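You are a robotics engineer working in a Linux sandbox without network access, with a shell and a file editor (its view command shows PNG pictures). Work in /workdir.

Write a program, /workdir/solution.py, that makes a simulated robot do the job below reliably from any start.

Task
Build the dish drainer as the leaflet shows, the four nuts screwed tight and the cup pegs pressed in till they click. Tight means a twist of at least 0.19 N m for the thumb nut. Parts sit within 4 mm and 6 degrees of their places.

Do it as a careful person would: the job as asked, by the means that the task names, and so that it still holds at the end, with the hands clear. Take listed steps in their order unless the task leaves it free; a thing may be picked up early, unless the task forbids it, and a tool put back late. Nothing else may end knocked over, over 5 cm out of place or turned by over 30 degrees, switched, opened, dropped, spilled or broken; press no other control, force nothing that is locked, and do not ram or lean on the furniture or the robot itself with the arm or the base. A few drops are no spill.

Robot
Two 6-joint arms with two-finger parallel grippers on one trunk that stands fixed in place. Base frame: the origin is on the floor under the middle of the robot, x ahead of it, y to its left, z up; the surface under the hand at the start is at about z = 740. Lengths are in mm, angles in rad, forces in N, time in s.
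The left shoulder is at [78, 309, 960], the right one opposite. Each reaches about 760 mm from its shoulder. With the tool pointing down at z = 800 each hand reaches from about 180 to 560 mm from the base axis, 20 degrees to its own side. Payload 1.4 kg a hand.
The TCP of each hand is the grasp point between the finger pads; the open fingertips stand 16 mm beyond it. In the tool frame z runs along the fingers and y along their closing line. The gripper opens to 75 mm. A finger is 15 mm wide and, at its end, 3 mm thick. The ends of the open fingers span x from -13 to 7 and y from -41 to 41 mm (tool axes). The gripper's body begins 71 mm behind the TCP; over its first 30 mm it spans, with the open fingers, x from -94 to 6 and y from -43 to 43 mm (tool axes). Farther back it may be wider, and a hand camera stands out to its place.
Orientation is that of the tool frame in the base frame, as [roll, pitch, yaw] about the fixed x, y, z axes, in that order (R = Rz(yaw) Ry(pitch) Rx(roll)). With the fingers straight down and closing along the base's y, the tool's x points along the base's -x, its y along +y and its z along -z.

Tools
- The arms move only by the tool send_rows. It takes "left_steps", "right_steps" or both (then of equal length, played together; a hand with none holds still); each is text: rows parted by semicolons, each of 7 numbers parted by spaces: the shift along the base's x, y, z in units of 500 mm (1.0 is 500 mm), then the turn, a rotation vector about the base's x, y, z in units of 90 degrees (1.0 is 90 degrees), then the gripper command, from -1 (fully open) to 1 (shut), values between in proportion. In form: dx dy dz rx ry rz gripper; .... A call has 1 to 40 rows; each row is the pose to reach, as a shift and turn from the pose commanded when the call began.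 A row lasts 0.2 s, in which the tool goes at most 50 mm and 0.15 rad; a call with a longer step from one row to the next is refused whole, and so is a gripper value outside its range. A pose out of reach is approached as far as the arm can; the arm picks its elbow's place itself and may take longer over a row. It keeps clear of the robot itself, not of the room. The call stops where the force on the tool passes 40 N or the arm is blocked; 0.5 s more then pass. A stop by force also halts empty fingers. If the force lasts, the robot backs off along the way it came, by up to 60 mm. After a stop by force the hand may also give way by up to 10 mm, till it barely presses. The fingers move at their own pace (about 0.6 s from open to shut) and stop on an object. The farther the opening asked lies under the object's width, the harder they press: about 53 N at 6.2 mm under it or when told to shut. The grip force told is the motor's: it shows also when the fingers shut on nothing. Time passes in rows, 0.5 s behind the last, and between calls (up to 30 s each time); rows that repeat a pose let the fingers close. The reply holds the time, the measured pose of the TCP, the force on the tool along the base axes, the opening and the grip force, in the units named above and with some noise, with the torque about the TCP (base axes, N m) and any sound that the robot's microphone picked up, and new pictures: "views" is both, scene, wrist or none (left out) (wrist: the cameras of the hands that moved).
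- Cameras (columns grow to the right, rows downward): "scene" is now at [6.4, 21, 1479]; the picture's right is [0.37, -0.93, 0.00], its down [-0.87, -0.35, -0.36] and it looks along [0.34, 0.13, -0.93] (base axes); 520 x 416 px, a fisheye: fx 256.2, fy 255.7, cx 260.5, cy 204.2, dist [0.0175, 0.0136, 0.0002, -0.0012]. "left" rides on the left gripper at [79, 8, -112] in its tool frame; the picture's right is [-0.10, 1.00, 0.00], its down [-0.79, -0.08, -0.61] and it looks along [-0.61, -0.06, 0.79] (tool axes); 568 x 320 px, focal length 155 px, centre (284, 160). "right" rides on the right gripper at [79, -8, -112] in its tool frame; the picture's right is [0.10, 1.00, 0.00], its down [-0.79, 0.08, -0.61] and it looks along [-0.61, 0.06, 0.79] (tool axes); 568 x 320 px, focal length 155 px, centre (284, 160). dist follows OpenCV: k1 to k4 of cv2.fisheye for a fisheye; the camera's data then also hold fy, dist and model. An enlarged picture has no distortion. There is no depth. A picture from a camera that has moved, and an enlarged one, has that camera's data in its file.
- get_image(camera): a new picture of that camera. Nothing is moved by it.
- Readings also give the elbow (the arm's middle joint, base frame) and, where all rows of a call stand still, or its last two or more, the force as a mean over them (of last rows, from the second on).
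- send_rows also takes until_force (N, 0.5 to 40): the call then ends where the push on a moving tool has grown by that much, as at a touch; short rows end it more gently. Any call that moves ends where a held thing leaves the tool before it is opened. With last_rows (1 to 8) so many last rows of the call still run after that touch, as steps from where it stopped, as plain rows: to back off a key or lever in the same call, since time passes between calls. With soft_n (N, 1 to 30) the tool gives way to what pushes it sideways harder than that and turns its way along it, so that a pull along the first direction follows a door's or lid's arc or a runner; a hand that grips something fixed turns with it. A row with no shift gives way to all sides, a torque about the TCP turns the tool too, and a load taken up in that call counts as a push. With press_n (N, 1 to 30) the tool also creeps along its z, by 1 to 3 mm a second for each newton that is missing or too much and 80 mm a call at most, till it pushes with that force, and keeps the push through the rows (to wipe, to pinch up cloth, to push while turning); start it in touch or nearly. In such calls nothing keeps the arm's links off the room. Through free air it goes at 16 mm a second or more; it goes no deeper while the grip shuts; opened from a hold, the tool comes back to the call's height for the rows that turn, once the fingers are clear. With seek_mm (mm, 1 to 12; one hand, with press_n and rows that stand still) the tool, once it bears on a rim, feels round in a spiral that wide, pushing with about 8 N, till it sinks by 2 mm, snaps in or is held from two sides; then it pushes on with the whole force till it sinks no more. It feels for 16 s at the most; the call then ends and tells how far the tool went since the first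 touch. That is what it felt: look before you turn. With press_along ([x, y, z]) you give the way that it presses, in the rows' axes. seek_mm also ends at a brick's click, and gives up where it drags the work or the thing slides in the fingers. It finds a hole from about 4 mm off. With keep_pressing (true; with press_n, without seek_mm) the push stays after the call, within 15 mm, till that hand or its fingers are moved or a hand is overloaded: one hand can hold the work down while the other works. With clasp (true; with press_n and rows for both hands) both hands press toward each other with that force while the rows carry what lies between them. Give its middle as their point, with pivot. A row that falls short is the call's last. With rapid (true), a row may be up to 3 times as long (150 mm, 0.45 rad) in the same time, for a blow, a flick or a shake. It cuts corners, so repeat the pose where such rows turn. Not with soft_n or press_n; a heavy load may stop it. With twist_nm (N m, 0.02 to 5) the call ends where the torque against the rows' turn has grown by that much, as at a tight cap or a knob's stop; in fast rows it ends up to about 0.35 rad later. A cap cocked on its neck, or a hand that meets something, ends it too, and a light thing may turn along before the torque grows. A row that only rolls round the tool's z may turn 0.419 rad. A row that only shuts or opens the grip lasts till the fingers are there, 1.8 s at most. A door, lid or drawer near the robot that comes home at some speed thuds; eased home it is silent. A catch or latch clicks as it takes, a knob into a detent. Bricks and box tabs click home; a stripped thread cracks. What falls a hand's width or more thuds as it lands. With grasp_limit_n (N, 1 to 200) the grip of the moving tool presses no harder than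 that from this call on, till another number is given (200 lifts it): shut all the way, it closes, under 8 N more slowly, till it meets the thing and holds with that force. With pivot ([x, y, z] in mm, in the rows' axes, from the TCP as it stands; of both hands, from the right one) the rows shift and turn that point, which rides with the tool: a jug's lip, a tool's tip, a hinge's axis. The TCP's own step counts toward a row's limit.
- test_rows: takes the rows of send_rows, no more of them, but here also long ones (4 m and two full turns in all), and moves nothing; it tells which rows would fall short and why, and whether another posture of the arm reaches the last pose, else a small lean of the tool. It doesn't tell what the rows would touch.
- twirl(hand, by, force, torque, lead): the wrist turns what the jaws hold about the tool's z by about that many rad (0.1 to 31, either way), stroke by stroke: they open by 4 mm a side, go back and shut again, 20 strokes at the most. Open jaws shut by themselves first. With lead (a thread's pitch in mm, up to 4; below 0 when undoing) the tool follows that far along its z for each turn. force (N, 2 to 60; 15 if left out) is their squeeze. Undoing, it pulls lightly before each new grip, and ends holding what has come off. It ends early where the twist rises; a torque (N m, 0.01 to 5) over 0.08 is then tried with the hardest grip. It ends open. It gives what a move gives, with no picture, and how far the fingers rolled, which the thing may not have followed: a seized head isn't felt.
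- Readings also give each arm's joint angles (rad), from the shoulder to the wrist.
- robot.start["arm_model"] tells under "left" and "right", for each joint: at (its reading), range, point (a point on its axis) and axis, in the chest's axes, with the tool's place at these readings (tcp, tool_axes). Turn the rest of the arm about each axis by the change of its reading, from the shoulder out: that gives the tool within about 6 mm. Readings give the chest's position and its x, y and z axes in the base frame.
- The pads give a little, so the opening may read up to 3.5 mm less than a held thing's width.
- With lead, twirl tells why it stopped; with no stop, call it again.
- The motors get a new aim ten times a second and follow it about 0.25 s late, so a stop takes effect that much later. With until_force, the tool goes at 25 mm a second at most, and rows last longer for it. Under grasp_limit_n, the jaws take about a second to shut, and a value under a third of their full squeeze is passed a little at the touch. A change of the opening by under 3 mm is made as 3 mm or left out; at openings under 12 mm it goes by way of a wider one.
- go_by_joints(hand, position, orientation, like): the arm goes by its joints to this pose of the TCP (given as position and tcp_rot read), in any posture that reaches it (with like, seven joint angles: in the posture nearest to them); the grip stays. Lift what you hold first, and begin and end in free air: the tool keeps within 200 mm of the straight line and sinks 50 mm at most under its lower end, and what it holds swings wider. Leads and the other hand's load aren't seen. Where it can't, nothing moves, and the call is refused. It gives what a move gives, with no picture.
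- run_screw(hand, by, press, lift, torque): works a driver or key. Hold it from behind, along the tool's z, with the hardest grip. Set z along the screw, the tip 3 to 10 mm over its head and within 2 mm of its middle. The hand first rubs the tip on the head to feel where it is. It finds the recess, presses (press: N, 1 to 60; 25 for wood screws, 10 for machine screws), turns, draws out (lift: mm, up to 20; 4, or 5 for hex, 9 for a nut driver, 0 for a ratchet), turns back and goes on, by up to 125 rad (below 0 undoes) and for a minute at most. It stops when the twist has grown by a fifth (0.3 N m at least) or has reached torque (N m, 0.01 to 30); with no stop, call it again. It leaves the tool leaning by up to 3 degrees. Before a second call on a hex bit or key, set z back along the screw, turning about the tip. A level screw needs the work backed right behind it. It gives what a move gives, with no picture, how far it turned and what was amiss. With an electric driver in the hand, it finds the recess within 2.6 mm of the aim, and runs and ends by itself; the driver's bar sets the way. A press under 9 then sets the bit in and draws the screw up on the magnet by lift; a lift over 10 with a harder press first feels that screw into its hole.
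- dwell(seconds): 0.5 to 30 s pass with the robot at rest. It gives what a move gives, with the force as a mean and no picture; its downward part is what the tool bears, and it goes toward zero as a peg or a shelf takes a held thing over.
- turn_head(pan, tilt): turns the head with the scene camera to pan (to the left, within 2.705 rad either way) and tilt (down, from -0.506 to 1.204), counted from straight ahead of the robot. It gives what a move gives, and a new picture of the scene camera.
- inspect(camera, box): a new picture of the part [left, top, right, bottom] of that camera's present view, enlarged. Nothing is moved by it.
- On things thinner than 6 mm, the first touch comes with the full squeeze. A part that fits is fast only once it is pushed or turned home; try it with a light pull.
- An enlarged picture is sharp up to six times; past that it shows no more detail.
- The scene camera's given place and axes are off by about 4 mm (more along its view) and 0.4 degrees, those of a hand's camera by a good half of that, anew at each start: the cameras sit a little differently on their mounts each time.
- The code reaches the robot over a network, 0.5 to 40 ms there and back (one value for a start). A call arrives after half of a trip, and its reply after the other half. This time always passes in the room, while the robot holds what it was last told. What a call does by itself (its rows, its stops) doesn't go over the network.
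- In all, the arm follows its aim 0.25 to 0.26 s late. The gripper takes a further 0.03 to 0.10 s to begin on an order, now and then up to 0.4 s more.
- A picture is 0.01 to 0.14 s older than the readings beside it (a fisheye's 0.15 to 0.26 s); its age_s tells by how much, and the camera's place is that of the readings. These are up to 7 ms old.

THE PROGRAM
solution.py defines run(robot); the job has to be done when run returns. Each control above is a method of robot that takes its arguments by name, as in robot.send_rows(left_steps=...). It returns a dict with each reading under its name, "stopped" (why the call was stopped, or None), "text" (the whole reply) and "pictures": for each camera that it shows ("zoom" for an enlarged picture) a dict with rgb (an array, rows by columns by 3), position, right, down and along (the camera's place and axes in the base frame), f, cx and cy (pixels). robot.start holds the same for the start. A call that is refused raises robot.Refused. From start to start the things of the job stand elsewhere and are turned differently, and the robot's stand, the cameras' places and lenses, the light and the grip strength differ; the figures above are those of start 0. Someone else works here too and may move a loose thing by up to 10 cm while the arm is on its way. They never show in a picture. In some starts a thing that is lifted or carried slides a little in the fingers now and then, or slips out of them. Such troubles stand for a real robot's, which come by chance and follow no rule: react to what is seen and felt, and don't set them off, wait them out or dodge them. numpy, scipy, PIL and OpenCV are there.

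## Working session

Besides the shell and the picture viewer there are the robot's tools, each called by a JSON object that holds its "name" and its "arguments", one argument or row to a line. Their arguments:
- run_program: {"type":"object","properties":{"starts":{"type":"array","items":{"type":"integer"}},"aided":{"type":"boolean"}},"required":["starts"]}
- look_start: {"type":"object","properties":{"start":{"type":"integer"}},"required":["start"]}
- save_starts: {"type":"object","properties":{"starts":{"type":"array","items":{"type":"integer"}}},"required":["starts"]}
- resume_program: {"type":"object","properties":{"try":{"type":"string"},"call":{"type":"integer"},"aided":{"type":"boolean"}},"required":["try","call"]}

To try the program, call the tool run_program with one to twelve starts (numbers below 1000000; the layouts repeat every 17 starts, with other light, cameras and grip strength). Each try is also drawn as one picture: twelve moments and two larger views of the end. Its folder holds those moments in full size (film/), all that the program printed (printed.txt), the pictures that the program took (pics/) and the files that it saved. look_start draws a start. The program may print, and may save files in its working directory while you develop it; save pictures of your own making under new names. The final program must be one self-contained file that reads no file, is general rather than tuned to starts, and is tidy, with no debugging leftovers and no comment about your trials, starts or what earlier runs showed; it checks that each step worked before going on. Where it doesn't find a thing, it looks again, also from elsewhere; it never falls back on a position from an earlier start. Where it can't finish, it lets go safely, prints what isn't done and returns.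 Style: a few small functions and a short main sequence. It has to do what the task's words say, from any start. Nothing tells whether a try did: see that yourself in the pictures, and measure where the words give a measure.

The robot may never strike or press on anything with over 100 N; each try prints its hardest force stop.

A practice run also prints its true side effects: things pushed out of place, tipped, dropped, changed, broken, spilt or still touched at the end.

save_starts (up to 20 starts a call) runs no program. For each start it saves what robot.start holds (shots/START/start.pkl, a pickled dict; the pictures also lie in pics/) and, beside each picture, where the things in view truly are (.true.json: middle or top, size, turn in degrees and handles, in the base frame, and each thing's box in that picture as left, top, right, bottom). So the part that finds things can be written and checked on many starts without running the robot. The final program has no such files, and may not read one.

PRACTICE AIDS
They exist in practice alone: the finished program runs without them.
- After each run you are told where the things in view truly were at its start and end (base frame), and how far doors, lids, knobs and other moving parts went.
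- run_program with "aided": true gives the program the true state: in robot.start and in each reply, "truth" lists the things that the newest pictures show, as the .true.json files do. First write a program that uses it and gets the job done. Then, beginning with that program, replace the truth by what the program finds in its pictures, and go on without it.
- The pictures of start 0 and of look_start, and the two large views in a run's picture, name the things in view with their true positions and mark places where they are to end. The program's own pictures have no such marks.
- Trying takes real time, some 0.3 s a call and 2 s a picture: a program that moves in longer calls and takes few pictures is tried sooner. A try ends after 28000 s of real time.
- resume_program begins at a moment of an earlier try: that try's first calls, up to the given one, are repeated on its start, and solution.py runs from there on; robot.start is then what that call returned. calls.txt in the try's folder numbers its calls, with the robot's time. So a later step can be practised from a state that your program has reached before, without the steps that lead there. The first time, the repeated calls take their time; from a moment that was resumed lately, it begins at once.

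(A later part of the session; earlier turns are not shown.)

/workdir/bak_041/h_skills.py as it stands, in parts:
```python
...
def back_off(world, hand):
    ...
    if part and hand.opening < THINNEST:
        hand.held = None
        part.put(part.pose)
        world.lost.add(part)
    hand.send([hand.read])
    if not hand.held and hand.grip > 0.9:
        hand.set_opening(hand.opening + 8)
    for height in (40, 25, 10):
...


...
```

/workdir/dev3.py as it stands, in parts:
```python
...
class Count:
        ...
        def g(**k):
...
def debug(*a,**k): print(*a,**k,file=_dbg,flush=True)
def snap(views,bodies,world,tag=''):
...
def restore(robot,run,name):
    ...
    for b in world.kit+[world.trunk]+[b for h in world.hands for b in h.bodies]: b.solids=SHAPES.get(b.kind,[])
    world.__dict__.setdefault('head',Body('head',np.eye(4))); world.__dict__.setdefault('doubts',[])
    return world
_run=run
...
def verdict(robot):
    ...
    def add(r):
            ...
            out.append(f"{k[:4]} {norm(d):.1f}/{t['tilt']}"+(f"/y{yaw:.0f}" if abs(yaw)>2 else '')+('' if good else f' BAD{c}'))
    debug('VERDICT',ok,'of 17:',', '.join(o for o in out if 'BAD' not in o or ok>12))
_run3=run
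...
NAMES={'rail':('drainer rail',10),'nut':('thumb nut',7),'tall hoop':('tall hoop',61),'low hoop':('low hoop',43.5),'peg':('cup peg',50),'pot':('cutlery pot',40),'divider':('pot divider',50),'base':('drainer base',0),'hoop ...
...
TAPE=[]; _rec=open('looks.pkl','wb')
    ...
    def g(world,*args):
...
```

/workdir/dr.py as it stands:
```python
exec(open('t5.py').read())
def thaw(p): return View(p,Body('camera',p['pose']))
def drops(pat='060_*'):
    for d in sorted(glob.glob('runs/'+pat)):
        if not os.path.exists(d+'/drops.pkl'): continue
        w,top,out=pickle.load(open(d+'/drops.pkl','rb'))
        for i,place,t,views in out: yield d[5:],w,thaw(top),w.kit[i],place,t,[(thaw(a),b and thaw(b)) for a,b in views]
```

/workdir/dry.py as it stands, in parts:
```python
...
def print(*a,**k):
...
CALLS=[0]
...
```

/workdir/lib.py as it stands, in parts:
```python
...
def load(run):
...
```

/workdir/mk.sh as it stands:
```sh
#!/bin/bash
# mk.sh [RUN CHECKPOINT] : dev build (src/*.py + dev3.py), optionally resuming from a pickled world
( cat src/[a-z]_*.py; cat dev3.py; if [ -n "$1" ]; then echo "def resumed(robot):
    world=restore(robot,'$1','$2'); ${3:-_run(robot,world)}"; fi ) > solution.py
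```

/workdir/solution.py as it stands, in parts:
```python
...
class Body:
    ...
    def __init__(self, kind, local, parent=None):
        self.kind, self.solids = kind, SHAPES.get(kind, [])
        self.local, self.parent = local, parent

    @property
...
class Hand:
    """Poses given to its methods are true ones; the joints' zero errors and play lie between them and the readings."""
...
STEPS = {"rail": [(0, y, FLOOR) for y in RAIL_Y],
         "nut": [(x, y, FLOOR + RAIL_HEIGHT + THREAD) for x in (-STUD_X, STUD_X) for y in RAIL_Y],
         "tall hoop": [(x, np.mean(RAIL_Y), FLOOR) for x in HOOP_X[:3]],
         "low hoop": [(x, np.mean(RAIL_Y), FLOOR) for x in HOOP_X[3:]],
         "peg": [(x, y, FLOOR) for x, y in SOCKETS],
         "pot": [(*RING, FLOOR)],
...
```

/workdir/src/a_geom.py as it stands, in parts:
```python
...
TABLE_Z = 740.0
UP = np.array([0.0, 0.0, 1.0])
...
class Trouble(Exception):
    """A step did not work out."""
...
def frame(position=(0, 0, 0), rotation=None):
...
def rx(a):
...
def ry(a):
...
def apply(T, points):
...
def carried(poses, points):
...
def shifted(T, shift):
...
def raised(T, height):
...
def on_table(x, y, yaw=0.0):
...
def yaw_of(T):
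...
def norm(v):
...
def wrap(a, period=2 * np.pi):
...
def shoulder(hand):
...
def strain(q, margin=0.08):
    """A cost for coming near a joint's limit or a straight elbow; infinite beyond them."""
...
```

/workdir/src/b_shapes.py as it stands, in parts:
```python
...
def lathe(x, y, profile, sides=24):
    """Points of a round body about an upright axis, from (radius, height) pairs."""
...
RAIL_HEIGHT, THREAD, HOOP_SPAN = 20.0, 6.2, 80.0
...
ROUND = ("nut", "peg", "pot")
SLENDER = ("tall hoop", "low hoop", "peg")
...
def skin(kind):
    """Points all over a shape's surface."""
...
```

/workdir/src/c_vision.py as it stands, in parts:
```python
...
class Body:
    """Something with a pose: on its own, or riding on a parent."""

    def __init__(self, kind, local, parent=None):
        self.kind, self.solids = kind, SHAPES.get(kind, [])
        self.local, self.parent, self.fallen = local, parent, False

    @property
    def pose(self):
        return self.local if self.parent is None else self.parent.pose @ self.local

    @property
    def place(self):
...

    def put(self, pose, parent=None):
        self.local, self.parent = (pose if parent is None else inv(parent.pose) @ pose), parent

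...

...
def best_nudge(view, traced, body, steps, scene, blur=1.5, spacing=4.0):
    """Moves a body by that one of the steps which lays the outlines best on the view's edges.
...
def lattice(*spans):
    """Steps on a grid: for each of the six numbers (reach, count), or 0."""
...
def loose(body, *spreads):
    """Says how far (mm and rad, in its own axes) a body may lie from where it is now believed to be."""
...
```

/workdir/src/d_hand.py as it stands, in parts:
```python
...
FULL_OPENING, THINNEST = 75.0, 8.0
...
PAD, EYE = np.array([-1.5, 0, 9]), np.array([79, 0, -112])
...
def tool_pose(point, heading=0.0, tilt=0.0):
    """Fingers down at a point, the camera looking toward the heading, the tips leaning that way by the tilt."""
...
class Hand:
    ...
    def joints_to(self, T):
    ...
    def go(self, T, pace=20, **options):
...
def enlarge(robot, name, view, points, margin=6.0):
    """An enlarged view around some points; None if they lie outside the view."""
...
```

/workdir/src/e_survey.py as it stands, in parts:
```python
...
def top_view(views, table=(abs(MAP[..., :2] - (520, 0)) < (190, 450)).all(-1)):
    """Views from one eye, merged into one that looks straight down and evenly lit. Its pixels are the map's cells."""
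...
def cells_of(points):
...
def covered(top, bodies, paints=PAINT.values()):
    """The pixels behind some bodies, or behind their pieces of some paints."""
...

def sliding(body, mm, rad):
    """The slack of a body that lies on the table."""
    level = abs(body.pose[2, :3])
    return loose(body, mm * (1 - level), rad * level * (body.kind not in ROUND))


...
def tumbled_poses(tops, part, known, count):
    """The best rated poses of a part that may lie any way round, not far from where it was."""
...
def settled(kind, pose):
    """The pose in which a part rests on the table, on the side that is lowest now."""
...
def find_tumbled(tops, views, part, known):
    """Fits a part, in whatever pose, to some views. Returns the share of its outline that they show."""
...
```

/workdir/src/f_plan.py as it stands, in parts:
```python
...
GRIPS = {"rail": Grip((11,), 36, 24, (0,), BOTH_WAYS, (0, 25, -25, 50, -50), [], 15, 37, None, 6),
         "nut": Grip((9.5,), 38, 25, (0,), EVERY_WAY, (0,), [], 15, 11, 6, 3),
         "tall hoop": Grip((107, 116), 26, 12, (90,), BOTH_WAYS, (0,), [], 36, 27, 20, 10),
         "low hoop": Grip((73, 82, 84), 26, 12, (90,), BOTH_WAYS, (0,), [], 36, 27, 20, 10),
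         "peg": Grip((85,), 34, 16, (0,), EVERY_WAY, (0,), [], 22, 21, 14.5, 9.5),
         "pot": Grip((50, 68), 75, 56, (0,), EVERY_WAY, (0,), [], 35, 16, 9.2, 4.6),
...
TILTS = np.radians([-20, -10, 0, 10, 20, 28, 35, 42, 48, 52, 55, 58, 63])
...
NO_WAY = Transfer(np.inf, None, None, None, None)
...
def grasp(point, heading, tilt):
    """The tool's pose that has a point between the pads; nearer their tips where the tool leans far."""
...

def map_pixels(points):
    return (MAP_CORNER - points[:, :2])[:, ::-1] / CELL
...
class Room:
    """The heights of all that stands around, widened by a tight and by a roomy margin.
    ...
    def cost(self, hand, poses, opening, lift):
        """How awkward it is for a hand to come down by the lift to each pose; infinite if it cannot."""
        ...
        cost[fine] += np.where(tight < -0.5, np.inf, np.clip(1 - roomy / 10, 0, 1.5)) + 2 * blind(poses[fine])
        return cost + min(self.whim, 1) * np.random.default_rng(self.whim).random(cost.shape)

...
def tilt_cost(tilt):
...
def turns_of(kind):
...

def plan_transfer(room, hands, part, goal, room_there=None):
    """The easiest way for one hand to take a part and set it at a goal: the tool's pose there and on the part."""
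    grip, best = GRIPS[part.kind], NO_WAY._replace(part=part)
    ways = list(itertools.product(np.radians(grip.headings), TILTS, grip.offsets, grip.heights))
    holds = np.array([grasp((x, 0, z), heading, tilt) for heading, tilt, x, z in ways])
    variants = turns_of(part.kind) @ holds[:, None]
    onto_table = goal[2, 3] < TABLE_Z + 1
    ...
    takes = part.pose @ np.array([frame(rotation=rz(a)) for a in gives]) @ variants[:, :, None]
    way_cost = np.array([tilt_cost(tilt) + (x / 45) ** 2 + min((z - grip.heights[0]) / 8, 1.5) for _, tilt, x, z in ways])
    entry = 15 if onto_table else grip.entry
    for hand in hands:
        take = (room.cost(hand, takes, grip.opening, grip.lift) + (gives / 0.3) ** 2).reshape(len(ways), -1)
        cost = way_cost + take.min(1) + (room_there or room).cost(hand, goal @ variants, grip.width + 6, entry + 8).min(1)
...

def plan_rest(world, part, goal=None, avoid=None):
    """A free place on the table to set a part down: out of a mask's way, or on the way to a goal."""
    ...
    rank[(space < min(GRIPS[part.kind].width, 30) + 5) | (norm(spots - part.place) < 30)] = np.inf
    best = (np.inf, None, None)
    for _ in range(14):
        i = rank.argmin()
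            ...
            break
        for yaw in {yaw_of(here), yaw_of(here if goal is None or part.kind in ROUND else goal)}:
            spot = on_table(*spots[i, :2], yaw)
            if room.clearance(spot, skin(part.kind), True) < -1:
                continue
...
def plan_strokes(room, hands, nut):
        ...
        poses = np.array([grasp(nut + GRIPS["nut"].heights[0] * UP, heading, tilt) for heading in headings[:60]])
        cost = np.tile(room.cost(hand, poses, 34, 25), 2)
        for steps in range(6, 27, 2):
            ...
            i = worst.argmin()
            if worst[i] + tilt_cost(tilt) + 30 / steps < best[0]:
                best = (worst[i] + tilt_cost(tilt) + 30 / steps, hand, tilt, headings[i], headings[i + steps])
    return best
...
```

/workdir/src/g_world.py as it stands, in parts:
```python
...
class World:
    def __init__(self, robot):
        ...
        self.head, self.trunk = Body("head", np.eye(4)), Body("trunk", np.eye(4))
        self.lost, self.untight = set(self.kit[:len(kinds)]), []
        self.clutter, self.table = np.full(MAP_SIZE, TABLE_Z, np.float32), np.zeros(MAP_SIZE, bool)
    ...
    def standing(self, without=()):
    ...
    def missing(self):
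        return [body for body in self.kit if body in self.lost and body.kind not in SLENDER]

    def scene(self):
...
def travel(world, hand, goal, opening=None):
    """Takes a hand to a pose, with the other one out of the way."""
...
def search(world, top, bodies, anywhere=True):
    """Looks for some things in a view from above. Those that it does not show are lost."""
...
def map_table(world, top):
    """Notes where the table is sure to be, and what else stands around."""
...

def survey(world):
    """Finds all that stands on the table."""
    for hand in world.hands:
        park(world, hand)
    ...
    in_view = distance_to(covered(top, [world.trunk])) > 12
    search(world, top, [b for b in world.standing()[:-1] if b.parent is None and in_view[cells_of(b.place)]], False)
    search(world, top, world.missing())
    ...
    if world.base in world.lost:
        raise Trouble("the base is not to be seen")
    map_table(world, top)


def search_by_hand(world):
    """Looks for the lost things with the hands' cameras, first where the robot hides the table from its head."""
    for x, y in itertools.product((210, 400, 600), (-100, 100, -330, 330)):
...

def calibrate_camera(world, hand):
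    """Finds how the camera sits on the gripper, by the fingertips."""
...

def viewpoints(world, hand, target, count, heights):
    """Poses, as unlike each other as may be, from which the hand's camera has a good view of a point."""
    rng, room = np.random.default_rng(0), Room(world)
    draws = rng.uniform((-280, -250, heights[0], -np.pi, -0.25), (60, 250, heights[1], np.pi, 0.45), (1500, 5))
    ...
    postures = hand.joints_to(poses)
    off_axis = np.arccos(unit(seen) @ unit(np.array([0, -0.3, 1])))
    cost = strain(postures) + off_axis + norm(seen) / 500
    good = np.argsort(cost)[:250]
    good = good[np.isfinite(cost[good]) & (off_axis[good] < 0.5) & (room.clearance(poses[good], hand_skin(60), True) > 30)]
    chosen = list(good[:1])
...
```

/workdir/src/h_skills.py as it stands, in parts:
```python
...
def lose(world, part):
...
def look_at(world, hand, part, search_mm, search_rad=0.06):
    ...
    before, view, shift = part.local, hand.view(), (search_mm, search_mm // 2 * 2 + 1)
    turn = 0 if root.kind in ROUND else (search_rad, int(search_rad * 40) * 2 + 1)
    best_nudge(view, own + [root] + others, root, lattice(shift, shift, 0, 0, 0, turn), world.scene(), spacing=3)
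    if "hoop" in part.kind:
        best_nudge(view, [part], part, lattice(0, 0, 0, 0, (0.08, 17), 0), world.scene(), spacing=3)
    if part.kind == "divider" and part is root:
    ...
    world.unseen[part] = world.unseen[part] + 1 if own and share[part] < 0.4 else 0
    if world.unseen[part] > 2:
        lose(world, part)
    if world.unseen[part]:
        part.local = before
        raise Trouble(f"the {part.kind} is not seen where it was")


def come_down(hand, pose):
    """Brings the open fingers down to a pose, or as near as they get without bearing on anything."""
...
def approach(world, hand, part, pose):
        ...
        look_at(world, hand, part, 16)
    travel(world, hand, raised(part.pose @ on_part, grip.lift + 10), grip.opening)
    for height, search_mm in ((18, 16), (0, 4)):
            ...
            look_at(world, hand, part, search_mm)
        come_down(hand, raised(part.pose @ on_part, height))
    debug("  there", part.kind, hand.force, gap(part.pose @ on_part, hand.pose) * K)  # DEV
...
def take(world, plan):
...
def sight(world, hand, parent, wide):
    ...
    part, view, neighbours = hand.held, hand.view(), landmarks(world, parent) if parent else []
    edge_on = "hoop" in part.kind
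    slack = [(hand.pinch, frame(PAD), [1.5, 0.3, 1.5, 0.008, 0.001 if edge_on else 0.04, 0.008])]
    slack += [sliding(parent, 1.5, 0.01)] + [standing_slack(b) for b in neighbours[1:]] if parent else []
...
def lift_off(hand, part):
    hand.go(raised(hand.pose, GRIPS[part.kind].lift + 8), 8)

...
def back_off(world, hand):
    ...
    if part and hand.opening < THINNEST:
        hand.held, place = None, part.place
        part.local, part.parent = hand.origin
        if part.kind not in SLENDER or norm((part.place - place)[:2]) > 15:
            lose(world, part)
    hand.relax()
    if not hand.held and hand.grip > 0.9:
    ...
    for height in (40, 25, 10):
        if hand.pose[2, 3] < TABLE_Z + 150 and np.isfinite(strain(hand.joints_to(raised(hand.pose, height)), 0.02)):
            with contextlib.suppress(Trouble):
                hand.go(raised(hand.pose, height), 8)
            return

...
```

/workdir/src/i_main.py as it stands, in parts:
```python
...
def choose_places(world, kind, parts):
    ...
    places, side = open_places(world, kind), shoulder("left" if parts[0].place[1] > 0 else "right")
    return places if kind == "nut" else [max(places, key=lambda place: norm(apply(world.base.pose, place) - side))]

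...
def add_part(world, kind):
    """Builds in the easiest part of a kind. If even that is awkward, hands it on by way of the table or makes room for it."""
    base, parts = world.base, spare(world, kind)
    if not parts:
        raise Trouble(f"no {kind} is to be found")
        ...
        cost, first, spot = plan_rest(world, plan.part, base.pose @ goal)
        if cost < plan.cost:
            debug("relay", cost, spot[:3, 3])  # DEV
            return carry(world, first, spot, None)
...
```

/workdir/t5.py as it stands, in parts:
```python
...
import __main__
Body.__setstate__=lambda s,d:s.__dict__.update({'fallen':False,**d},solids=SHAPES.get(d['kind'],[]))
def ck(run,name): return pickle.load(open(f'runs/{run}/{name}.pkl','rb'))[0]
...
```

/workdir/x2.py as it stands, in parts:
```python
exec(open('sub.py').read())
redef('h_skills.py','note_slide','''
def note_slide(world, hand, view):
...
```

```bash
cd /workdir; rm -rf bak_060; cp -r src bak_060; cat > e1.py <<'EOF'
exec(open('sub.py').read())
sub('c_vision','''        self.local, self.parent, self.fallen = local, parent, False
''','''        self.local, self.parent = local, parent
''')
sub('c_vision','''    def put(self, pose, parent=None):''','''    @property
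    def fallen(self):
        return self.parent is None and (self.local[2, 2] < 0.9999 or self.local[2, 3] > TABLE_Z + 1)

    def put(self, pose, parent=None):''')
redef('e_survey','sliding','''def sliding(body, mm, rad):
    """The slack of a body that stands on the table, or that has fallen."""
    if body.fallen:
        return loose(body, [mm] * 3, [rad] * 3)
    return loose(body, mm, mm, 0, 0, 0, rad * (body.kind not in ROUND))''')
sub('f_plan','''def map_pixels(points):''','''def withdrawn(T, mm):
    """The tool's pose moved off what is between the fingers: upward, or backward where one finger lies under it."""
    closing = T[:3, 1]
    return shifted(T, mm * (UP - closing[2] * closing - 0.6 * abs(closing[2]) * T[:3, 2]))


def map_pixels(points):''')
sub('f_plan','''def plan_transfer(room, hands, part, goal, room_there=None):
    """The easiest way for one hand to take a part and set it at a goal: the tool's pose there and on the part."""
    grip, best = GRIPS[part.kind], NO_WAY._replace(part=part)
    ways = list(itertools.product(np.radians(grip.headings), TILTS, grip.offsets, grip.heights))
    holds = np.array([grasp((x, 0, z), heading, tilt) for heading, tilt, x, z in ways])
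''','''def holds_on(part):
    """The tool's poses on a part that can hold it, and how awkward each is.
    A fallen hoop may also be taken by the top and the underside of its sleeve."""
    grip, tilts = GRIPS[part.kind], np.r_[TILTS, [1.22, 1.35] * part.fallen]
    ways = [(grasp((x, 0, z), heading, tilt), tilt_cost(tilt) + (x / 45) ** 2 + min((z - grip.heights[0]) / 8, 1.5))
            for heading, tilt, x, z in itertools.product(np.radians(grip.headings), tilts, grip.offsets, grip.heights)]
    if part.fallen and "hoop" in part.kind:
        ways += [(frame(part.solids[0].centre, ry(np.pi / 2)) @ grasp((0, 0, z), heading, tilt), tilt_cost(tilt) + z / 2)
                 for heading, tilt, z in itertools.product((-np.pi / 2, np.pi / 2), TILTS, (0, 1.5, 3))]
    return map(np.array, zip(*ways))


def plan_transfer(room, hands, part, goal, room_there=None):
    """The easiest way for one hand to take a part and set it at a goal: the tool's pose there and on the part."""
    grip, best, (holds, way_cost) = GRIPS[part.kind], NO_WAY._replace(part=part), holds_on(part)
''')
sub('f_plan','''    way_cost = np.array([tilt_cost(tilt) + (x / 45) ** 2 + min((z - grip.heights[0]) / 8, 1.5) for _, tilt, x, z in ways])
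''','')
sub('f_plan','.reshape(len(ways), -1)','.reshape(len(holds), -1)')
sub('f_plan','''            spot = on_table(*spots[i, :2], yaw)
''','''            spot = settled(part.kind, frame(spots[i] - (60, 0, 0), ry(np.pi / 2))) if "hoop" in part.kind else on_table(*spots[i, :2], yaw)
''')
sub('g_world','''        self.lost, self.untight = set(self.kit[:len(kinds)]), []''','''        self.lost, self.dropped, self.untight = set(self.kit[:len(kinds)]), {}, []''')
sub('g_world','''if body in self.lost and body.kind not in SLENDER]''','''if body in self.lost and body not in self.dropped and body.kind not in SLENDER]''')
sub('g_world','''    """Finds all that stands on the table."""''','''    """Finds all that stands on the table. Returns the view of it."""''')
sub('g_world','''if b.parent is None and in_view[cells_of(b.place)]], False)''','''if b.parent is None and not b.fallen and in_view[cells_of(b.place)]], False)''')
sub('g_world','''        raise Trouble("the base is not to be seen")
    map_table(world, top)
''','''        raise Trouble("the base is not to be seen")
    map_table(world, top)
    return top
''')
sub('g_world','''def calibrate_camera(world, hand):''','''def search_fallen(world, top, part):
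    """Looks for a part that has slipped from the fingers and may lie any way round: roughly from the head, then from close by."""
    tops, views, known, before = [top], [], world.standing(), part.local
    part.local = tumbled_poses(tops, part, known, 1)[0]
    points = apply(part.pose, skin(part.kind))
    hand = world.hands[int(points[:, 1].mean() < 0)]
    for pose in viewpoints(world, hand, points.mean(0), 3, (170, 230), 0.55, 0.3):
        travel(world, hand, pose, None if hand.held else FULL_OPENING)
        view = hand.view()
        view.camera = Body("camera", view.camera.pose)
        tops.append(top_view([view], world.table & ~covered(top_view([view]), known)))
        views.append(enlarge(world.robot, hand.name, view, points[:, None] + lathe(0, 0, [(40, 0)], 4)) or view)
    share = find_tumbled(tops, views, part, known) if views else 0
    debug("fallen", part.kind, "%.2f" % share, apply(part.pose, (0, 0, NAMES[part.kind][1])), "tilt %.0f" % np.degrees(np.arccos(part.pose[2, 2])), [(t["centre"], t["tilt"]) for t in TAPE[-1].get("truth") or [] if t["name"] == NAMES[part.kind][0]])  # DEV
    snap(views or tops, [part], world, "fallen")  # DEV
    if share < 0.55:
        part.local = before
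        raise Trouble(f"the {part.kind} that fell is not to be seen")
    world.lost.remove(part)
    come_to_rest(part, world.dropped[part])
    map_table(world, top)


def come_to_rest(part, seats):
    """Takes a fallen part to be flat on the table, or in one of some seats, if it lies that near to it."""
    if part.kind == "rail" and part.pose[2, 2] < 0:
        part.local = part.local @ frame(RAIL_HEIGHT * UP, rx(np.pi))
    points = apply(part.pose, skin(part.kind))
    for local, parent in [(settled(part.kind, part.pose), None)] + [seat for seat in seats if seat and seat[1]]:
        poses = Body(part.kind, local, parent).pose @ turns_of(part.kind)
        if norm(carried(poses, skin(part.kind)) - points).mean(1).min() < 6.5:
            part.local, part.parent = local, parent


def calibrate_camera(world, hand):''')
sub('g_world','''def viewpoints(world, hand, target, count, heights):
    """Poses, as unlike each other as may be, from which the hand's camera has a good view of a point."""''','''def viewpoints(world, hand, target, count, heights, above=0.3, within=0.5):
    """Poses, as unlike each other as may be, from which the hand's camera shows a point about so far above its axis."""''')
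sub('g_world','np.array([0, -0.3, 1])','np.array([0, -above, 1])')
sub('g_world','(off_axis[good] < 0.5)','(off_axis[good] < within)')
redef('h_skills','lose','''def lose(world, part, seats=None):
    """Gives up where a part is. One that may have fallen, perhaps into one of some seats, is looked for in any pose."""
    part.put(part.pose)
    world.lost.add(part)
    world.untight = [nut for nut in world.untight if nut is not part]
    if seats and part.kind in ("rail", "tall hoop", "low hoop", "pot"):
        world.dropped[part] = seats''')
sub('h_skills','''    turn = 0 if root.kind in ROUND else (search_rad, int(search_rad * 40) * 2 + 1)
    best_nudge(view, own + [root] + others, root, lattice(shift, shift, 0, 0, 0, turn), world.scene(), spacing=3)
    if "hoop" in part.kind:
''','''    turn = 0 if root.kind in ROUND and not root.fallen else (search_rad, int(search_rad * 40) * 2 + 1)
    steps = lattice(shift, shift, 0, 0, 0, turn)
    best_nudge(view, own + [root] + others, root, steps @ np.kron(np.eye(2), root.pose[:3, :3]) if root.fallen else steps, world.scene(), spacing=3)
    if own and "hoop" in part.kind:
''')
sub('h_skills','''    if world.unseen[part] > 2:
        lose(world, part)
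    if world.unseen[part]:
        part.local = before
        raise''','''    if world.unseen[part]:
        part.local = before
        if world.unseen[part] > 2:
            lose(world, part, [(part.local, part.parent)])
        raise''')
sub('h_skills','''    travel(world, hand, raised(part.pose @ on_part, grip.lift + 10), grip.opening)''','''    travel(world, hand, withdrawn(part.pose @ on_part, grip.lift + 10), grip.opening)''')
sub('h_skills','''        come_down(hand, raised(part.pose @ on_part, height))''','''        come_down(hand, withdrawn(part.pose @ on_part, height))''')
sub('h_skills','''    edge_on = "hoop" in part.kind
''','''    edge_on = "hoop" in part.kind and abs(part.local[1, 0]) > 0.7
''')
sub('h_skills','''    hand.go(raised(hand.pose, GRIPS[part.kind].lift + 8), 8)''','''    hand.go(withdrawn(hand.pose, GRIPS[part.kind].lift + 8), 8)''')
sub('h_skills','''        hand.held, place = None, part.place
        part.local, part.parent = hand.origin
        if part.kind not in SLENDER or norm((part.place - place)[:2]) > 15:
            lose(world, part)
''','''        hand.held = None
        if part.kind == "peg" and norm((part.place - Body(part.kind, *hand.origin).place)[:2]) < 15:
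            part.local, part.parent = hand.origin
        else:
            lose(world, part, [hand.origin, hand.errand])
''')
sub('h_skills','''        if hand.pose[2, 3] < TABLE_Z + 150 and np.isfinite(strain(hand.joints_to(raised(hand.pose, height)), 0.02)):
            with contextlib.suppress(Trouble):
                hand.go(raised(hand.pose, height), 8)
''','''        clear = (raised if hand.held else withdrawn)(hand.pose, height)
        if hand.pose[2, 3] < TABLE_Z + 150 and np.isfinite(strain(hand.joints_to(clear), 0.02)):
            with contextlib.suppress(Trouble):
                hand.go(clear, 8)
''')
sub('i_main','''    return places if kind == "nut" else''','''    return places if kind == "nut" or parts[0].fallen else''')
sub('i_main','''    """Builds in the easiest part of a kind. If even that is awkward, hands it on by way of the table or makes room for it."""
    base, parts = world.base, spare(world, kind)
''','''    """Builds in the easiest part of a kind, but a fallen one first.
    If even that is awkward, hands it on by way of the table or makes room for it."""
    base, parts = world.base, [part for part in spare(world, kind) if part.fallen] or spare(world, kind)
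''')
sub('i_main','''        if cost < plan.cost:
''','''        if cost < plan.cost + 6 * (kind == "pot" and plan.part.fallen):
''')
sub('i_main','''    survey(world)
    for hand in world.hands:
        if len''','''    top = survey(world)
    for hand in world.hands:
        if len''')
sub('i_main','''    search_by_hand(world)
''','''    for part in world.lost & set(world.dropped):
        search_fallen(world, top, part)
    search_by_hand(world)
''')
EOF
python e1.py; sed -i "s/{'fallen':False,\*\*d}/d/; s/world.__dict__.setdefault('doubts',\[\])/world.__dict__.setdefault('doubts',[]); world.__dict__.setdefault('dropped',{})/" dev3.py; cat t5.py; grep -n "sliding(" src/*.py
```

```text
exec(open('lib.py').read())
import __main__
Body.__setstate__=lambda s,d:s.__dict__.update({'fallen':False,**d},solids=SHAPES.get(d['kind'],[]))
def ck(run,name): return pickle.load(open(f'runs/{run}/{name}.pkl','rb'))[0]
def roompic(w,fn='v/a.png'):
    H=Room(w).heights-TABLE_Z; im=np.dstack([np.clip(H*2+60*(H>0),0,255)]*3).astype(np.uint8); im[...,0]=np.where(w.table&(H==0),120,im[...,0]); cv2.imwrite(fn,im[30:,100:650])
src/e_survey.py:110:def sliding(body, mm, rad):
src/e_survey.py:130:        share, _ = fit([top], family, [sliding(body, 8, 0.3)], scene, (3, 2, 2), 2)
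src/h_skills.py:58:    share = look(world, hand, view, own + [root] + others, [sliding(root, 4, 0.05)] + slack, [around((own + [root])[0])])
src/h_skills.py:147:    slack += [sliding(parent, 1.5, 0.01)] + [standing_slack(b) for b in neighbours[1:]] if parent else []
```

```bash
cd /workdir; cat > e2.py <<'EOF'
exec(open('sub.py').read())
sub('g_world','''    if share < 0.55:
        part.local = before
        raise Trouble(f"the {part.kind} that fell is not to be seen")
    world.lost.remove(part)
    come_to_rest(part, world.dropped[part])
    map_table(world, top)
''','''    if share > 0.55:
        world.lost.remove(part)
        come_to_rest(part, world.dropped[part])
    elif part.kind not in SLENDER:
        search(world, top, [part])
    if part in world.lost:
        part.local = before
        raise Trouble(f"the {part.kind} that fell is not to be seen")
''')
sub('g_world','rng, room = np.random.default_rng(0), Room(world)','rng, room = np.random.default_rng(world.whim), Room(world)')
sub('i_main','''        search_fallen(world, top, part)
''','''        search_fallen(world, top, part)
        top = survey(world)
''')
EOF
python e2.py; sed -i "s/{'fallen':False,\*\*d}/d/" t5.py; grep -n fallen lib.py rp.py; cat > t56.py <<'EOF'
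exec(open('dr.py').read())
import time
C=pickle.load(open('v/fallen.pkl','rb')) if os.path.exists('v/fallen.pkl') else {}
def debug(*a,**k): pass
for run,w,top,part,place,t,views in drops(*sys.argv[1:2]):
    if len(sys.argv)>2 and sys.argv[2] not in part.kind: continue
    key=run,part.kind; w.dropped={}
    if key not in C:
        part.local=frame(place); known=w.standing(); part.local=tumbled_poses([top],part,known,1)[0]; tops=[top]; V=[]
        for v,z in views:
            z=z or v; z.camera=v.camera; tops.append(top_view([v],w.table&~covered(top_view([v]),known))); V+=[z]
        find_tumbled(tops,V,part,known); C[key]=part.local; pickle.dump(C,open('v/fallen.pkl','wb'))
    part.local=C[key]; w.lost.discard(part); come_to_rest(part,[]); t0=time.time()
    plan,goal=easiest(w,[part]); cost,first,spot=plan_rest(w,part,w.base.pose@goal)
    tl=lambda p:'-' if not p.hand else '%s take %.0f hold %.0f'%(p.hand.name[0],np.degrees(np.arccos(-p.take[2,2])),np.degrees(np.arccos(-p.hold[2,2])))
    print(run,part.kind,part.fallen,apply(part.pose,skin(part.kind)).mean(0).round(),'tilt %.0f'%np.degrees(np.arccos(part.pose[2,2])),'base',w.base.place[:2].round(),'direct %.1f'%plan.cost,tl(plan),'relay %.1f'%cost,first and tl(first),'%.0fs'%(time.time()-t0),flush=True)
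EOF
python t56.py '060_*'
```

```text
rp.py:8:Body.__setstate__=lambda s,d:s.__dict__.update({'fallen':False,**d},solids=SHAPES.get(d['kind'],[]))Traceback (most recent call last):
  File "/workdir/t56.py", line 14, in <module>
    plan,goal=easiest(w,[part]); cost,first,spot=plan_rest(w,part,w.base.pose@goal)
              ~~~~~~~^^^^^^^^^^
  File "/workdir/src/i_main.py", line 39, in easiest
    options = [(plan_transfer(room, world.hands, part, world.base.pose @ goal), goal)
                ~~~~~~~~~~~~~^^^^^^^^^^^^^^^^^^^^^^^^^^^^^^^^^^^^^^^^^^^^^^^^^
  File "/workdir/src/f_plan.py", line 125, in plan_transfer
    grip, best, (holds, way_cost) = GRIPS[part.kind], NO_WAY._replace(part=part), holds_on(part)
                                                                                  ~~~~~~~~^^^^^^
  File "/workdir/src/f_plan.py", line 114, in holds_on
    grip, tilts = GRIPS[part.kind], np.r_[TILTS, [1.22, 1.35] * part.fallen]
                                                 ~~~~~~~~~~~~~^~~~~~~~~~~~~
TypeError: can't multiply sequence by non-int of type 'numpy.bool'
```

```bash
cd /workdir; python - <<'EOF'
exec(open('sub.py').read())
sub('f_plan','np.r_[TILTS, [1.22, 1.35] * part.fallen]','np.r_[TILTS, 1.22, 1.35] if part.fallen else TILTS')
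EOF
python t56.py '060_*'
```

```text
060_start0 rail True [457.   7. 767.] tilt 0 base [474. -50.] direct 0.3 r take 20 hold 20 relay 1.8 l take 0 hold 0 0s
060_start0 pot True [ 587. -456.  768.] tilt 90 base [474. -50.] direct inf - relay inf None 1s
060_start1 pot True [ 664. -425.  768.] tilt 90 base [504. -83.] direct inf - relay inf None 1s
060_start10 pot False [ 702. -265.  783.] tilt nan base [536. -17.] direct 2.2 r take 48 hold 48 relay 4.3 r take 48 hold 48 1s
060_start11 rail True [456. -15. 770.] tilt 23 base [464. -31.] direct 0.1 r take 25 hold 10 relay 2.5 l take 36 hold 28 0s
060_start11 pot True [550. -89. 797.] tilt 15 base [464. -31.] direct 0.0 r take 15 hold 0 relay 1.3 r take 15 hold 0 2s
060_start13 pot True [ 596. -410.  768.] tilt 90 base [442.  43.] direct 2.6 r take 35 hold 55 relay 3.7 r take 35 hold 55 2s
060_start2 pot False [ 552. -323.  783.] tilt 0 base [551.  50.] direct 0.3 r take 0 hold 0 relay 1.2 r take 0 hold 0 1s
060_start3 rail True [471.  55. 769.] tilt 6 base [547. -23.] direct 0.4 r take 23 hold 20 relay 2.8 r take 23 hold 20 0s
060_start3 pot True [ 561. -507.  777.] tilt nan base [547. -23.] direct inf - relay inf None 1s
060_start4 tall hoop True [596.   5. 757.] tilt 94 base [533.  56.] direct 3.9 r take 49 hold 90 relay 6.9 l take 49 hold 90 0s
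060_start4 pot False [ 530. -332.  783.] tilt 0 base [533.  56.] direct 0.0 r take 0 hold 0 relay 0.7 r take 0 hold 0 1s
060_start6 rail True [502. 102. 768.] tilt 3 base [509.   7.] direct 0.1 l take 11 hold 10 relay 1.1 l take 11 hold 10 0s
060_start6 pot True [ 664. -236.  768.] tilt 90 base [509.   7.] direct inf - relay inf None 1s
060_start7 pot True [ 408. -516.  768.] tilt 90 base [454. -40.] direct inf - relay inf None 1s
060_start8 rail True [437. 220. 777.] tilt 12 base [490. 100.] direct 0.0 l take 12 hold 0 relay 0.5 l take 12 hold 0 0s
060_start8 tall hoop True [638. 126. 759.] tilt 85 base [490. 100.] direct inf - relay inf None 0s
060_start8 pot False [346.  40. 783.] tilt 0 base [490. 100.] direct 0.0 l take 0 hold 0 relay 0.3 l take 0 hold 0 2s/workdir/t56.py:16: RuntimeWarning: invalid value encountered in arccos
  print(run,part.kind,part.fallen,apply(part.pose,skin(part.kind)).mean(0).round(),'tilt %.0f'%np.degrees(np.arccos(part.pose[2,2])),'base',w.base.place[:2].round(),'direct %.1f'%plan.cost,tl(plan),'relay %.1f'%cost,first and tl(first),'%.0fs'%(time.time()-t0),flush=True)
```

```bash
cd /workdir; cat > t57.py <<'EOF'
exec(open('dr.py').read())
C=pickle.load(open('v/fallen.pkl','rb'))
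for run,w,top,part,place,t,views in drops('060_*'):
    if part.kind=='rail': continue
    part.local=C[run,part.kind]; w.lost.discard(part); come_to_rest(part,[])
    if not part.fallen: continue
    c=apply(part.pose,skin(part.kind)).mean(0); h=w.hands[int(c[1]<0)]; r=(c-shoulder(h.name))[:2]; ax=part.pose[:3,2]
    holds,wc=holds_on(part); V=turns_of(part.kind)@holds[:,None]; room=Room(w,[part]); g=GRIPS[part.kind]
    takes=part.pose@V; s=np.isfinite(strain(h.joints_to(takes))); cost=room.cost(h,takes,g.opening,g.lift)
    print(run,part.kind,c.round(),'r %.0f'%norm(r),'axis rel %.0f'%np.degrees(wrap(np.arctan2(ax[1],ax[0])-np.arctan2(r[1],r[0]))),'z %.2f'%ax[2],'reach',s.sum(),'free',np.isfinite(cost).sum(),'true tilt',t['tilt'])
EOF
python t57.py
```

```text
060_start0 pot [ 587. -456.  768.] r 550 axis rel 43 z -0.00 reach 3 free 0 true tilt 90
060_start1 pot [ 664. -425.  768.] r 616 axis rel -5 z 0.00 reach 0 free 0 true tilt 90
060_start11 pot [550. -89. 797.] r 533 axis rel 157 z 0.97 reach 349 free 285 true tilt 15
060_start13 pot [ 596. -410.  768.] r 548 axis rel 114 z -0.00 reach 179 free 29 true tilt 90
060_start3 pot [ 561. -507.  777.] r 542 axis rel -40 z -1.00 reach 0 free 0 true tilt 180
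060_start4 tall hoop [596.   5. 757.] r 611 axis rel 150 z -0.07 reach 35 free 3 true tilt 95
060_start6 pot [ 664. -236.  768.] r 608 axis rel 93 z -0.00 reach 80 free 1 true tilt 90
060_start7 pot [ 408. -516.  768.] r 410 axis rel 172 z 0.00 reach 0 free 0 true tilt 90
060_start8 tall hoop [638. 126. 759.] r 603 axis rel 104 z 0.09 reach 34 free 9 true tilt 94
```

```bash
cd /workdir; cat > e3.py <<'EOF'
exec(open('sub.py').read())
redef('f_plan','tilt_cost','')
sub('f_plan','''def map_pixels(points):''','''def tilt_cost(poses):
    """A cost for the tool's lean; higher where its bulky side is the lower one."""
    return (np.arccos(np.clip(-poses[..., 2, 2], -1, 1)) * np.where(poses[..., 2, 0] > 0.1, 1.5, 1) / 0.6) ** 2 / 2


def map_pixels(points):''')
sub('f_plan','''        return cost + min(self.whim, 1)''','''        return cost + tilt_cost(poses) + min(self.whim, 1)''')
redef('f_plan','holds_on','''def holds_on(part):
    """The tool's poses on a part that can hold it, and how awkward each is.
    A fallen pot may be taken from any side, a fallen hoop also by the top and the underside of its sleeve."""
    grip = GRIPS[part.kind]
    ways = [(grasp((x, 0, z), heading, tilt), (x / 45) ** 2 + min((z - grip.heights[0]) / 8, 1.5))
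            for heading, tilt, x, z in itertools.product(np.radians(grip.headings), TILTS, grip.offsets, grip.heights)]
    if part.fallen and part.kind == "pot":
        ways += [(tool_pose((0, 0, 50), 0, tilt) @ frame(-PAD), 0) for tilt in np.radians(np.arange(70, 340, 10))]
    if part.fallen and "hoop" in part.kind:
        ways += [(frame(part.solids[0].centre, ry(np.pi / 2)) @ grasp((0, 0, z), heading, tilt), z / 2)
                 for heading, tilt, z in itertools.product((-np.pi / 2, np.pi / 2), TILTS, (0, 1.5, 3))]
    return map(np.array, zip(*ways))''')
sub('f_plan','''            if worst[i] + tilt_cost(tilt) + 30 / steps < best[0]:
                best = (worst[i] + tilt_cost(tilt) + 30 / steps, hand, tilt, headings[i], headings[i + steps])''','''            if worst[i] + 30 / steps < best[0]:
                best = (worst[i] + 30 / steps, hand, tilt, headings[i], headings[i + steps])''')
sub('f_plan','''np.tile(room.cost(hand, poses, 34, 25), 2)''','''np.tile(room.cost(hand, poses, 34, 25) + tilt_cost(poses), 2)''')
sub('f_plan','''    entry = 15 if onto_table else grip.entry
''','''    way_cost += 6 * (part.kind == "pot" and part.fallen and not onto_table)
    entry = 15 if onto_table else grip.entry
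''')
sub('i_main','''        if cost < plan.cost + 6 * (kind == "pot" and plan.part.fallen):
''','''        if cost < plan.cost:
''')
sub('f_plan','''def plan_rest(world, part, goal=None, avoid=None):''','''def ways_to_rest(part, yaws):
    """How a part may be set down at the origin: upright at some yaws, and a fallen pot or hoop also on its side."""
    upright = [on_table(0, 0, yaw) for yaw in yaws if "hoop" not in part.kind]
    lying = frame(rotation=ry(np.pi / 2)) @ frame(-skin(part.kind).mean(0))
    return upright + [settled(part.kind, on_table(0, 0, k * np.pi / 2) @ lying) for k in range(4) if part.fallen and part.kind != "rail"]


def plan_rest(world, part, goal=None, avoid=None):''')
sub('f_plan','''    best = (np.inf, None, None)
    for _ in range(14):''','''    best, ways = (np.inf, None, None), ways_to_rest(part, {yaw_of(here), yaw_of(here if goal is None or part.kind in ROUND else goal)})
    for _ in range(14):''')
sub('f_plan','''        for yaw in {yaw_of(here), yaw_of(here if goal is None or part.kind in ROUND else goal)}:
            spot = settled(part.kind, frame(spots[i] - (60, 0, 0), ry(np.pi / 2))) if "hoop" in part.kind else on_table(*spots[i, :2], yaw)
''','''        for spot in [shifted(way, spots[i] * (1, 1, 0)) for way in ways]:
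''')
EOF
python e3.py; python t56.py '060_*' pot 2>/dev/null; python t56.py '060_*' hoop; sed -n '/^def plan_rest/,/^def free_spot/p' src/f_plan.py
```

```text
060_start0 pot True [ 587. -456.  768.] tilt 90 base [474. -50.] direct inf - relay 16.3 r take 32 hold 110 5s
060_start1 pot True [ 664. -425.  768.] tilt 90 base [504. -83.] direct inf - relay inf None 2s
060_start10 pot False [ 702. -265.  783.] tilt nan base [536. -17.] direct 2.2 r take 48 hold 48 relay 4.3 r take 48 hold 48 1s
060_start11 pot True [550. -89. 797.] tilt 15 base [464. -31.] direct 6.1 r take 15 hold 0 relay 1.4 r take 15 hold 0 6s
060_start13 pot True [ 596. -410.  768.] tilt 90 base [442.  43.] direct 8.4 r take 32 hold 58 relay 3.5 r take 32 hold 58 6s
060_start2 pot False [ 552. -323.  783.] tilt 0 base [551.  50.] direct 0.3 r take 0 hold 0 relay 1.2 r take 0 hold 0 2s
060_start3 pot True [ 561. -507.  777.] tilt nan base [547. -23.] direct inf - relay 20.2 r take 40 hold 140 5s
060_start4 pot False [ 530. -332.  783.] tilt 0 base [533.  56.] direct 0.0 r take 0 hold 0 relay 0.7 r take 0 hold 0 2s
060_start6 pot True [ 664. -236.  768.] tilt 90 base [509.   7.] direct inf - relay 8.5 r take 47 hold 50 4s
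060_start7 pot True [ 408. -516.  768.] tilt 90 base [454. -40.] direct 8.6 r take 50 hold 40 relay 3.0 r take 50 hold 40 3s
060_start8 pot False [346.  40. 783.] tilt 0 base [490. 100.] direct 0.0 l take 0 hold 0 relay 0.3 l take 0 hold 0 2s
060_start4 tall hoop True [596.   5. 757.] tilt 94 base [533.  56.] direct 6.4 r take 49 hold 90 relay 10.4 l take 49 hold 90 0s
060_start8 tall hoop True [638. 126. 759.] tilt 85 base [490. 100.] direct inf - relay 7.6 l take 35 hold 90 0s
def plan_rest(world, part, goal=None, avoid=None):
    """A free place on the table to set a part down: out of a mask's way, or on the way to a goal."""
    room, here = Room(world, [part]), part.pose
    taken = (room.heights > TABLE_Z) | ~world.table | (avoid if avoid is not None else False)
    space = distance_to(taken)[::10, ::10].ravel()
    spots = MAP[::10, ::10].reshape(-1, 3)
    rank = stretch(spots, part.place) + stretch(spots, spots if goal is None else goal[:3, 3])
    rank += np.maximum(60 - space, 0) / 20 + norm(spots - part.place) / 400
    rank[(space < min(GRIPS[part.kind].width, 30) + 5) | (norm(spots - part.place) < 30)] = np.inf
    best, ways = (np.inf, None, None), ways_to_rest(part, {yaw_of(here), yaw_of(here if goal is None or part.kind in ROUND else goal)})
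    for _ in range(14):
        i = rank.argmin()
        if np.isinf(rank[i]):
            break
        for spot in [shifted(way, spots[i] * (1, 1, 0)) for way in ways]:
            if room.clearance(spot, skin(part.kind), True) < -1:
                continue
            first = plan_transfer(room, world.hands, part, spot)
            cost = first.cost + rank[i] / 2
            if goal is not None and cost < best[0]:
                cost += plan_transfer(room, world.hands, Body(part.kind, spot), goal).cost
            best = min(best, (cost, first, spot), key=lambda option: option[0])
        rank[norm(spots - spots[i]) < 45] = np.inf
    return best


def free_spot(world, hand):
```

```bash
cd /workdir; cat > inj.py <<'EOF'
KINDS=os.environ.get('KINDS') if False else ('rail','tall hoop','pot')
for _k in list(STEPS):
    if _k not in ('rail',)+KINDS: del STEPS[_k]
PENDING={}; _send2=Hand.send
def _inject(self,aims,**o):
    k=self.held and self.held.kind
    if k in PENDING and norm((aims[-1]-self.aim)[:3,3])>4 and not o:
        if PENDING[k]<len(aims) or sys._getframe(3).f_code.co_name=='line_up':
            n=max(min(PENDING.pop(k),len(aims)-1),1); _send2(self,aims[:n]); part=self.held; debug('INJECT',k,part.place,CALLS[0])
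            self.grip=1-2*min(self.opening+20,75)/75; _send2(self,aims[n:n+2]+[aims[min(n+1,len(aims)-1)]]*2)
            self.grip=1.0; return _send2(self,[self.aim]*4)
        PENDING[k]-=len(aims)
    return _send2(self,aims,**o)
Hand.send=_inject
def resumed(robot):
    rng=np.random.default_rng(int(abs(robot.start['left_position'][0])*1000+robot.start['pictures']['scene']['rgb'].sum()%1000))
    PENDING.update({k:int(rng.uniform(*{'rail':(8,30),'tall hoop':(6,30),'pot':(8,26)}[k])) for k in KINDS}); debug('PENDING',PENDING)
    _run(robot)
EOF
sed -i "1s/.*/KINDS=('rail','tall hoop','pot')/" inj.py
sed -i "s/if 'BAD' not in o or ok>12/if 'BAD' not in o or ok>12 or len(STEPS)<7 and o[:4] in ('rail','tall','pot ')/" dev3.py
timeout 500 python dry.py 0 8 9 2>&1 | cut -c1-330; ./mk.sh; cat inj.py >> solution.py; python -c "import ast;ast.parse(open('solution.py').read())"
```

```text
0 28s 1029s ~nut0.4 ~nut0.8 |S(-140,-20)1.6 l0.3 l0.1 | l0.0 (0,156) r0.0 (0,156) r0.5 (10,156) r1.5 (0,120) | r0.1 r0.0 r0.0 | r2.6 r0.0 r0.0 | l0.0 l0.0 l0.0 | r0.0 | r0.9
8 28s 1062s ~pot0.6 ~nut0.9 |S(-140,-20)0.7 l0.0 l0.0 | r0.0 (0,120) r0.0 (0,144) l0.0 (0,156) l0.0 (0,156) | r2.9 r2.5 r4.0 R1.5 hoopS(-33,1)0.0 r1.3 | r2.8 r0.1 r0.0 | l0.0 l0.2 l0.7 | l0.0 | r0.0
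9 28s 985s |S(-30,-20)inf l0.0 l0.0 | r0.0 (0,156) l0.0 (0,156) r0.2 (0,156) l3.1 (0,156) | l1.5 r1.6 r0.6 | r2.8 r0.1 r0.0 | l0.0 l0.0 l0.0 | r0.0 | r0.0
```

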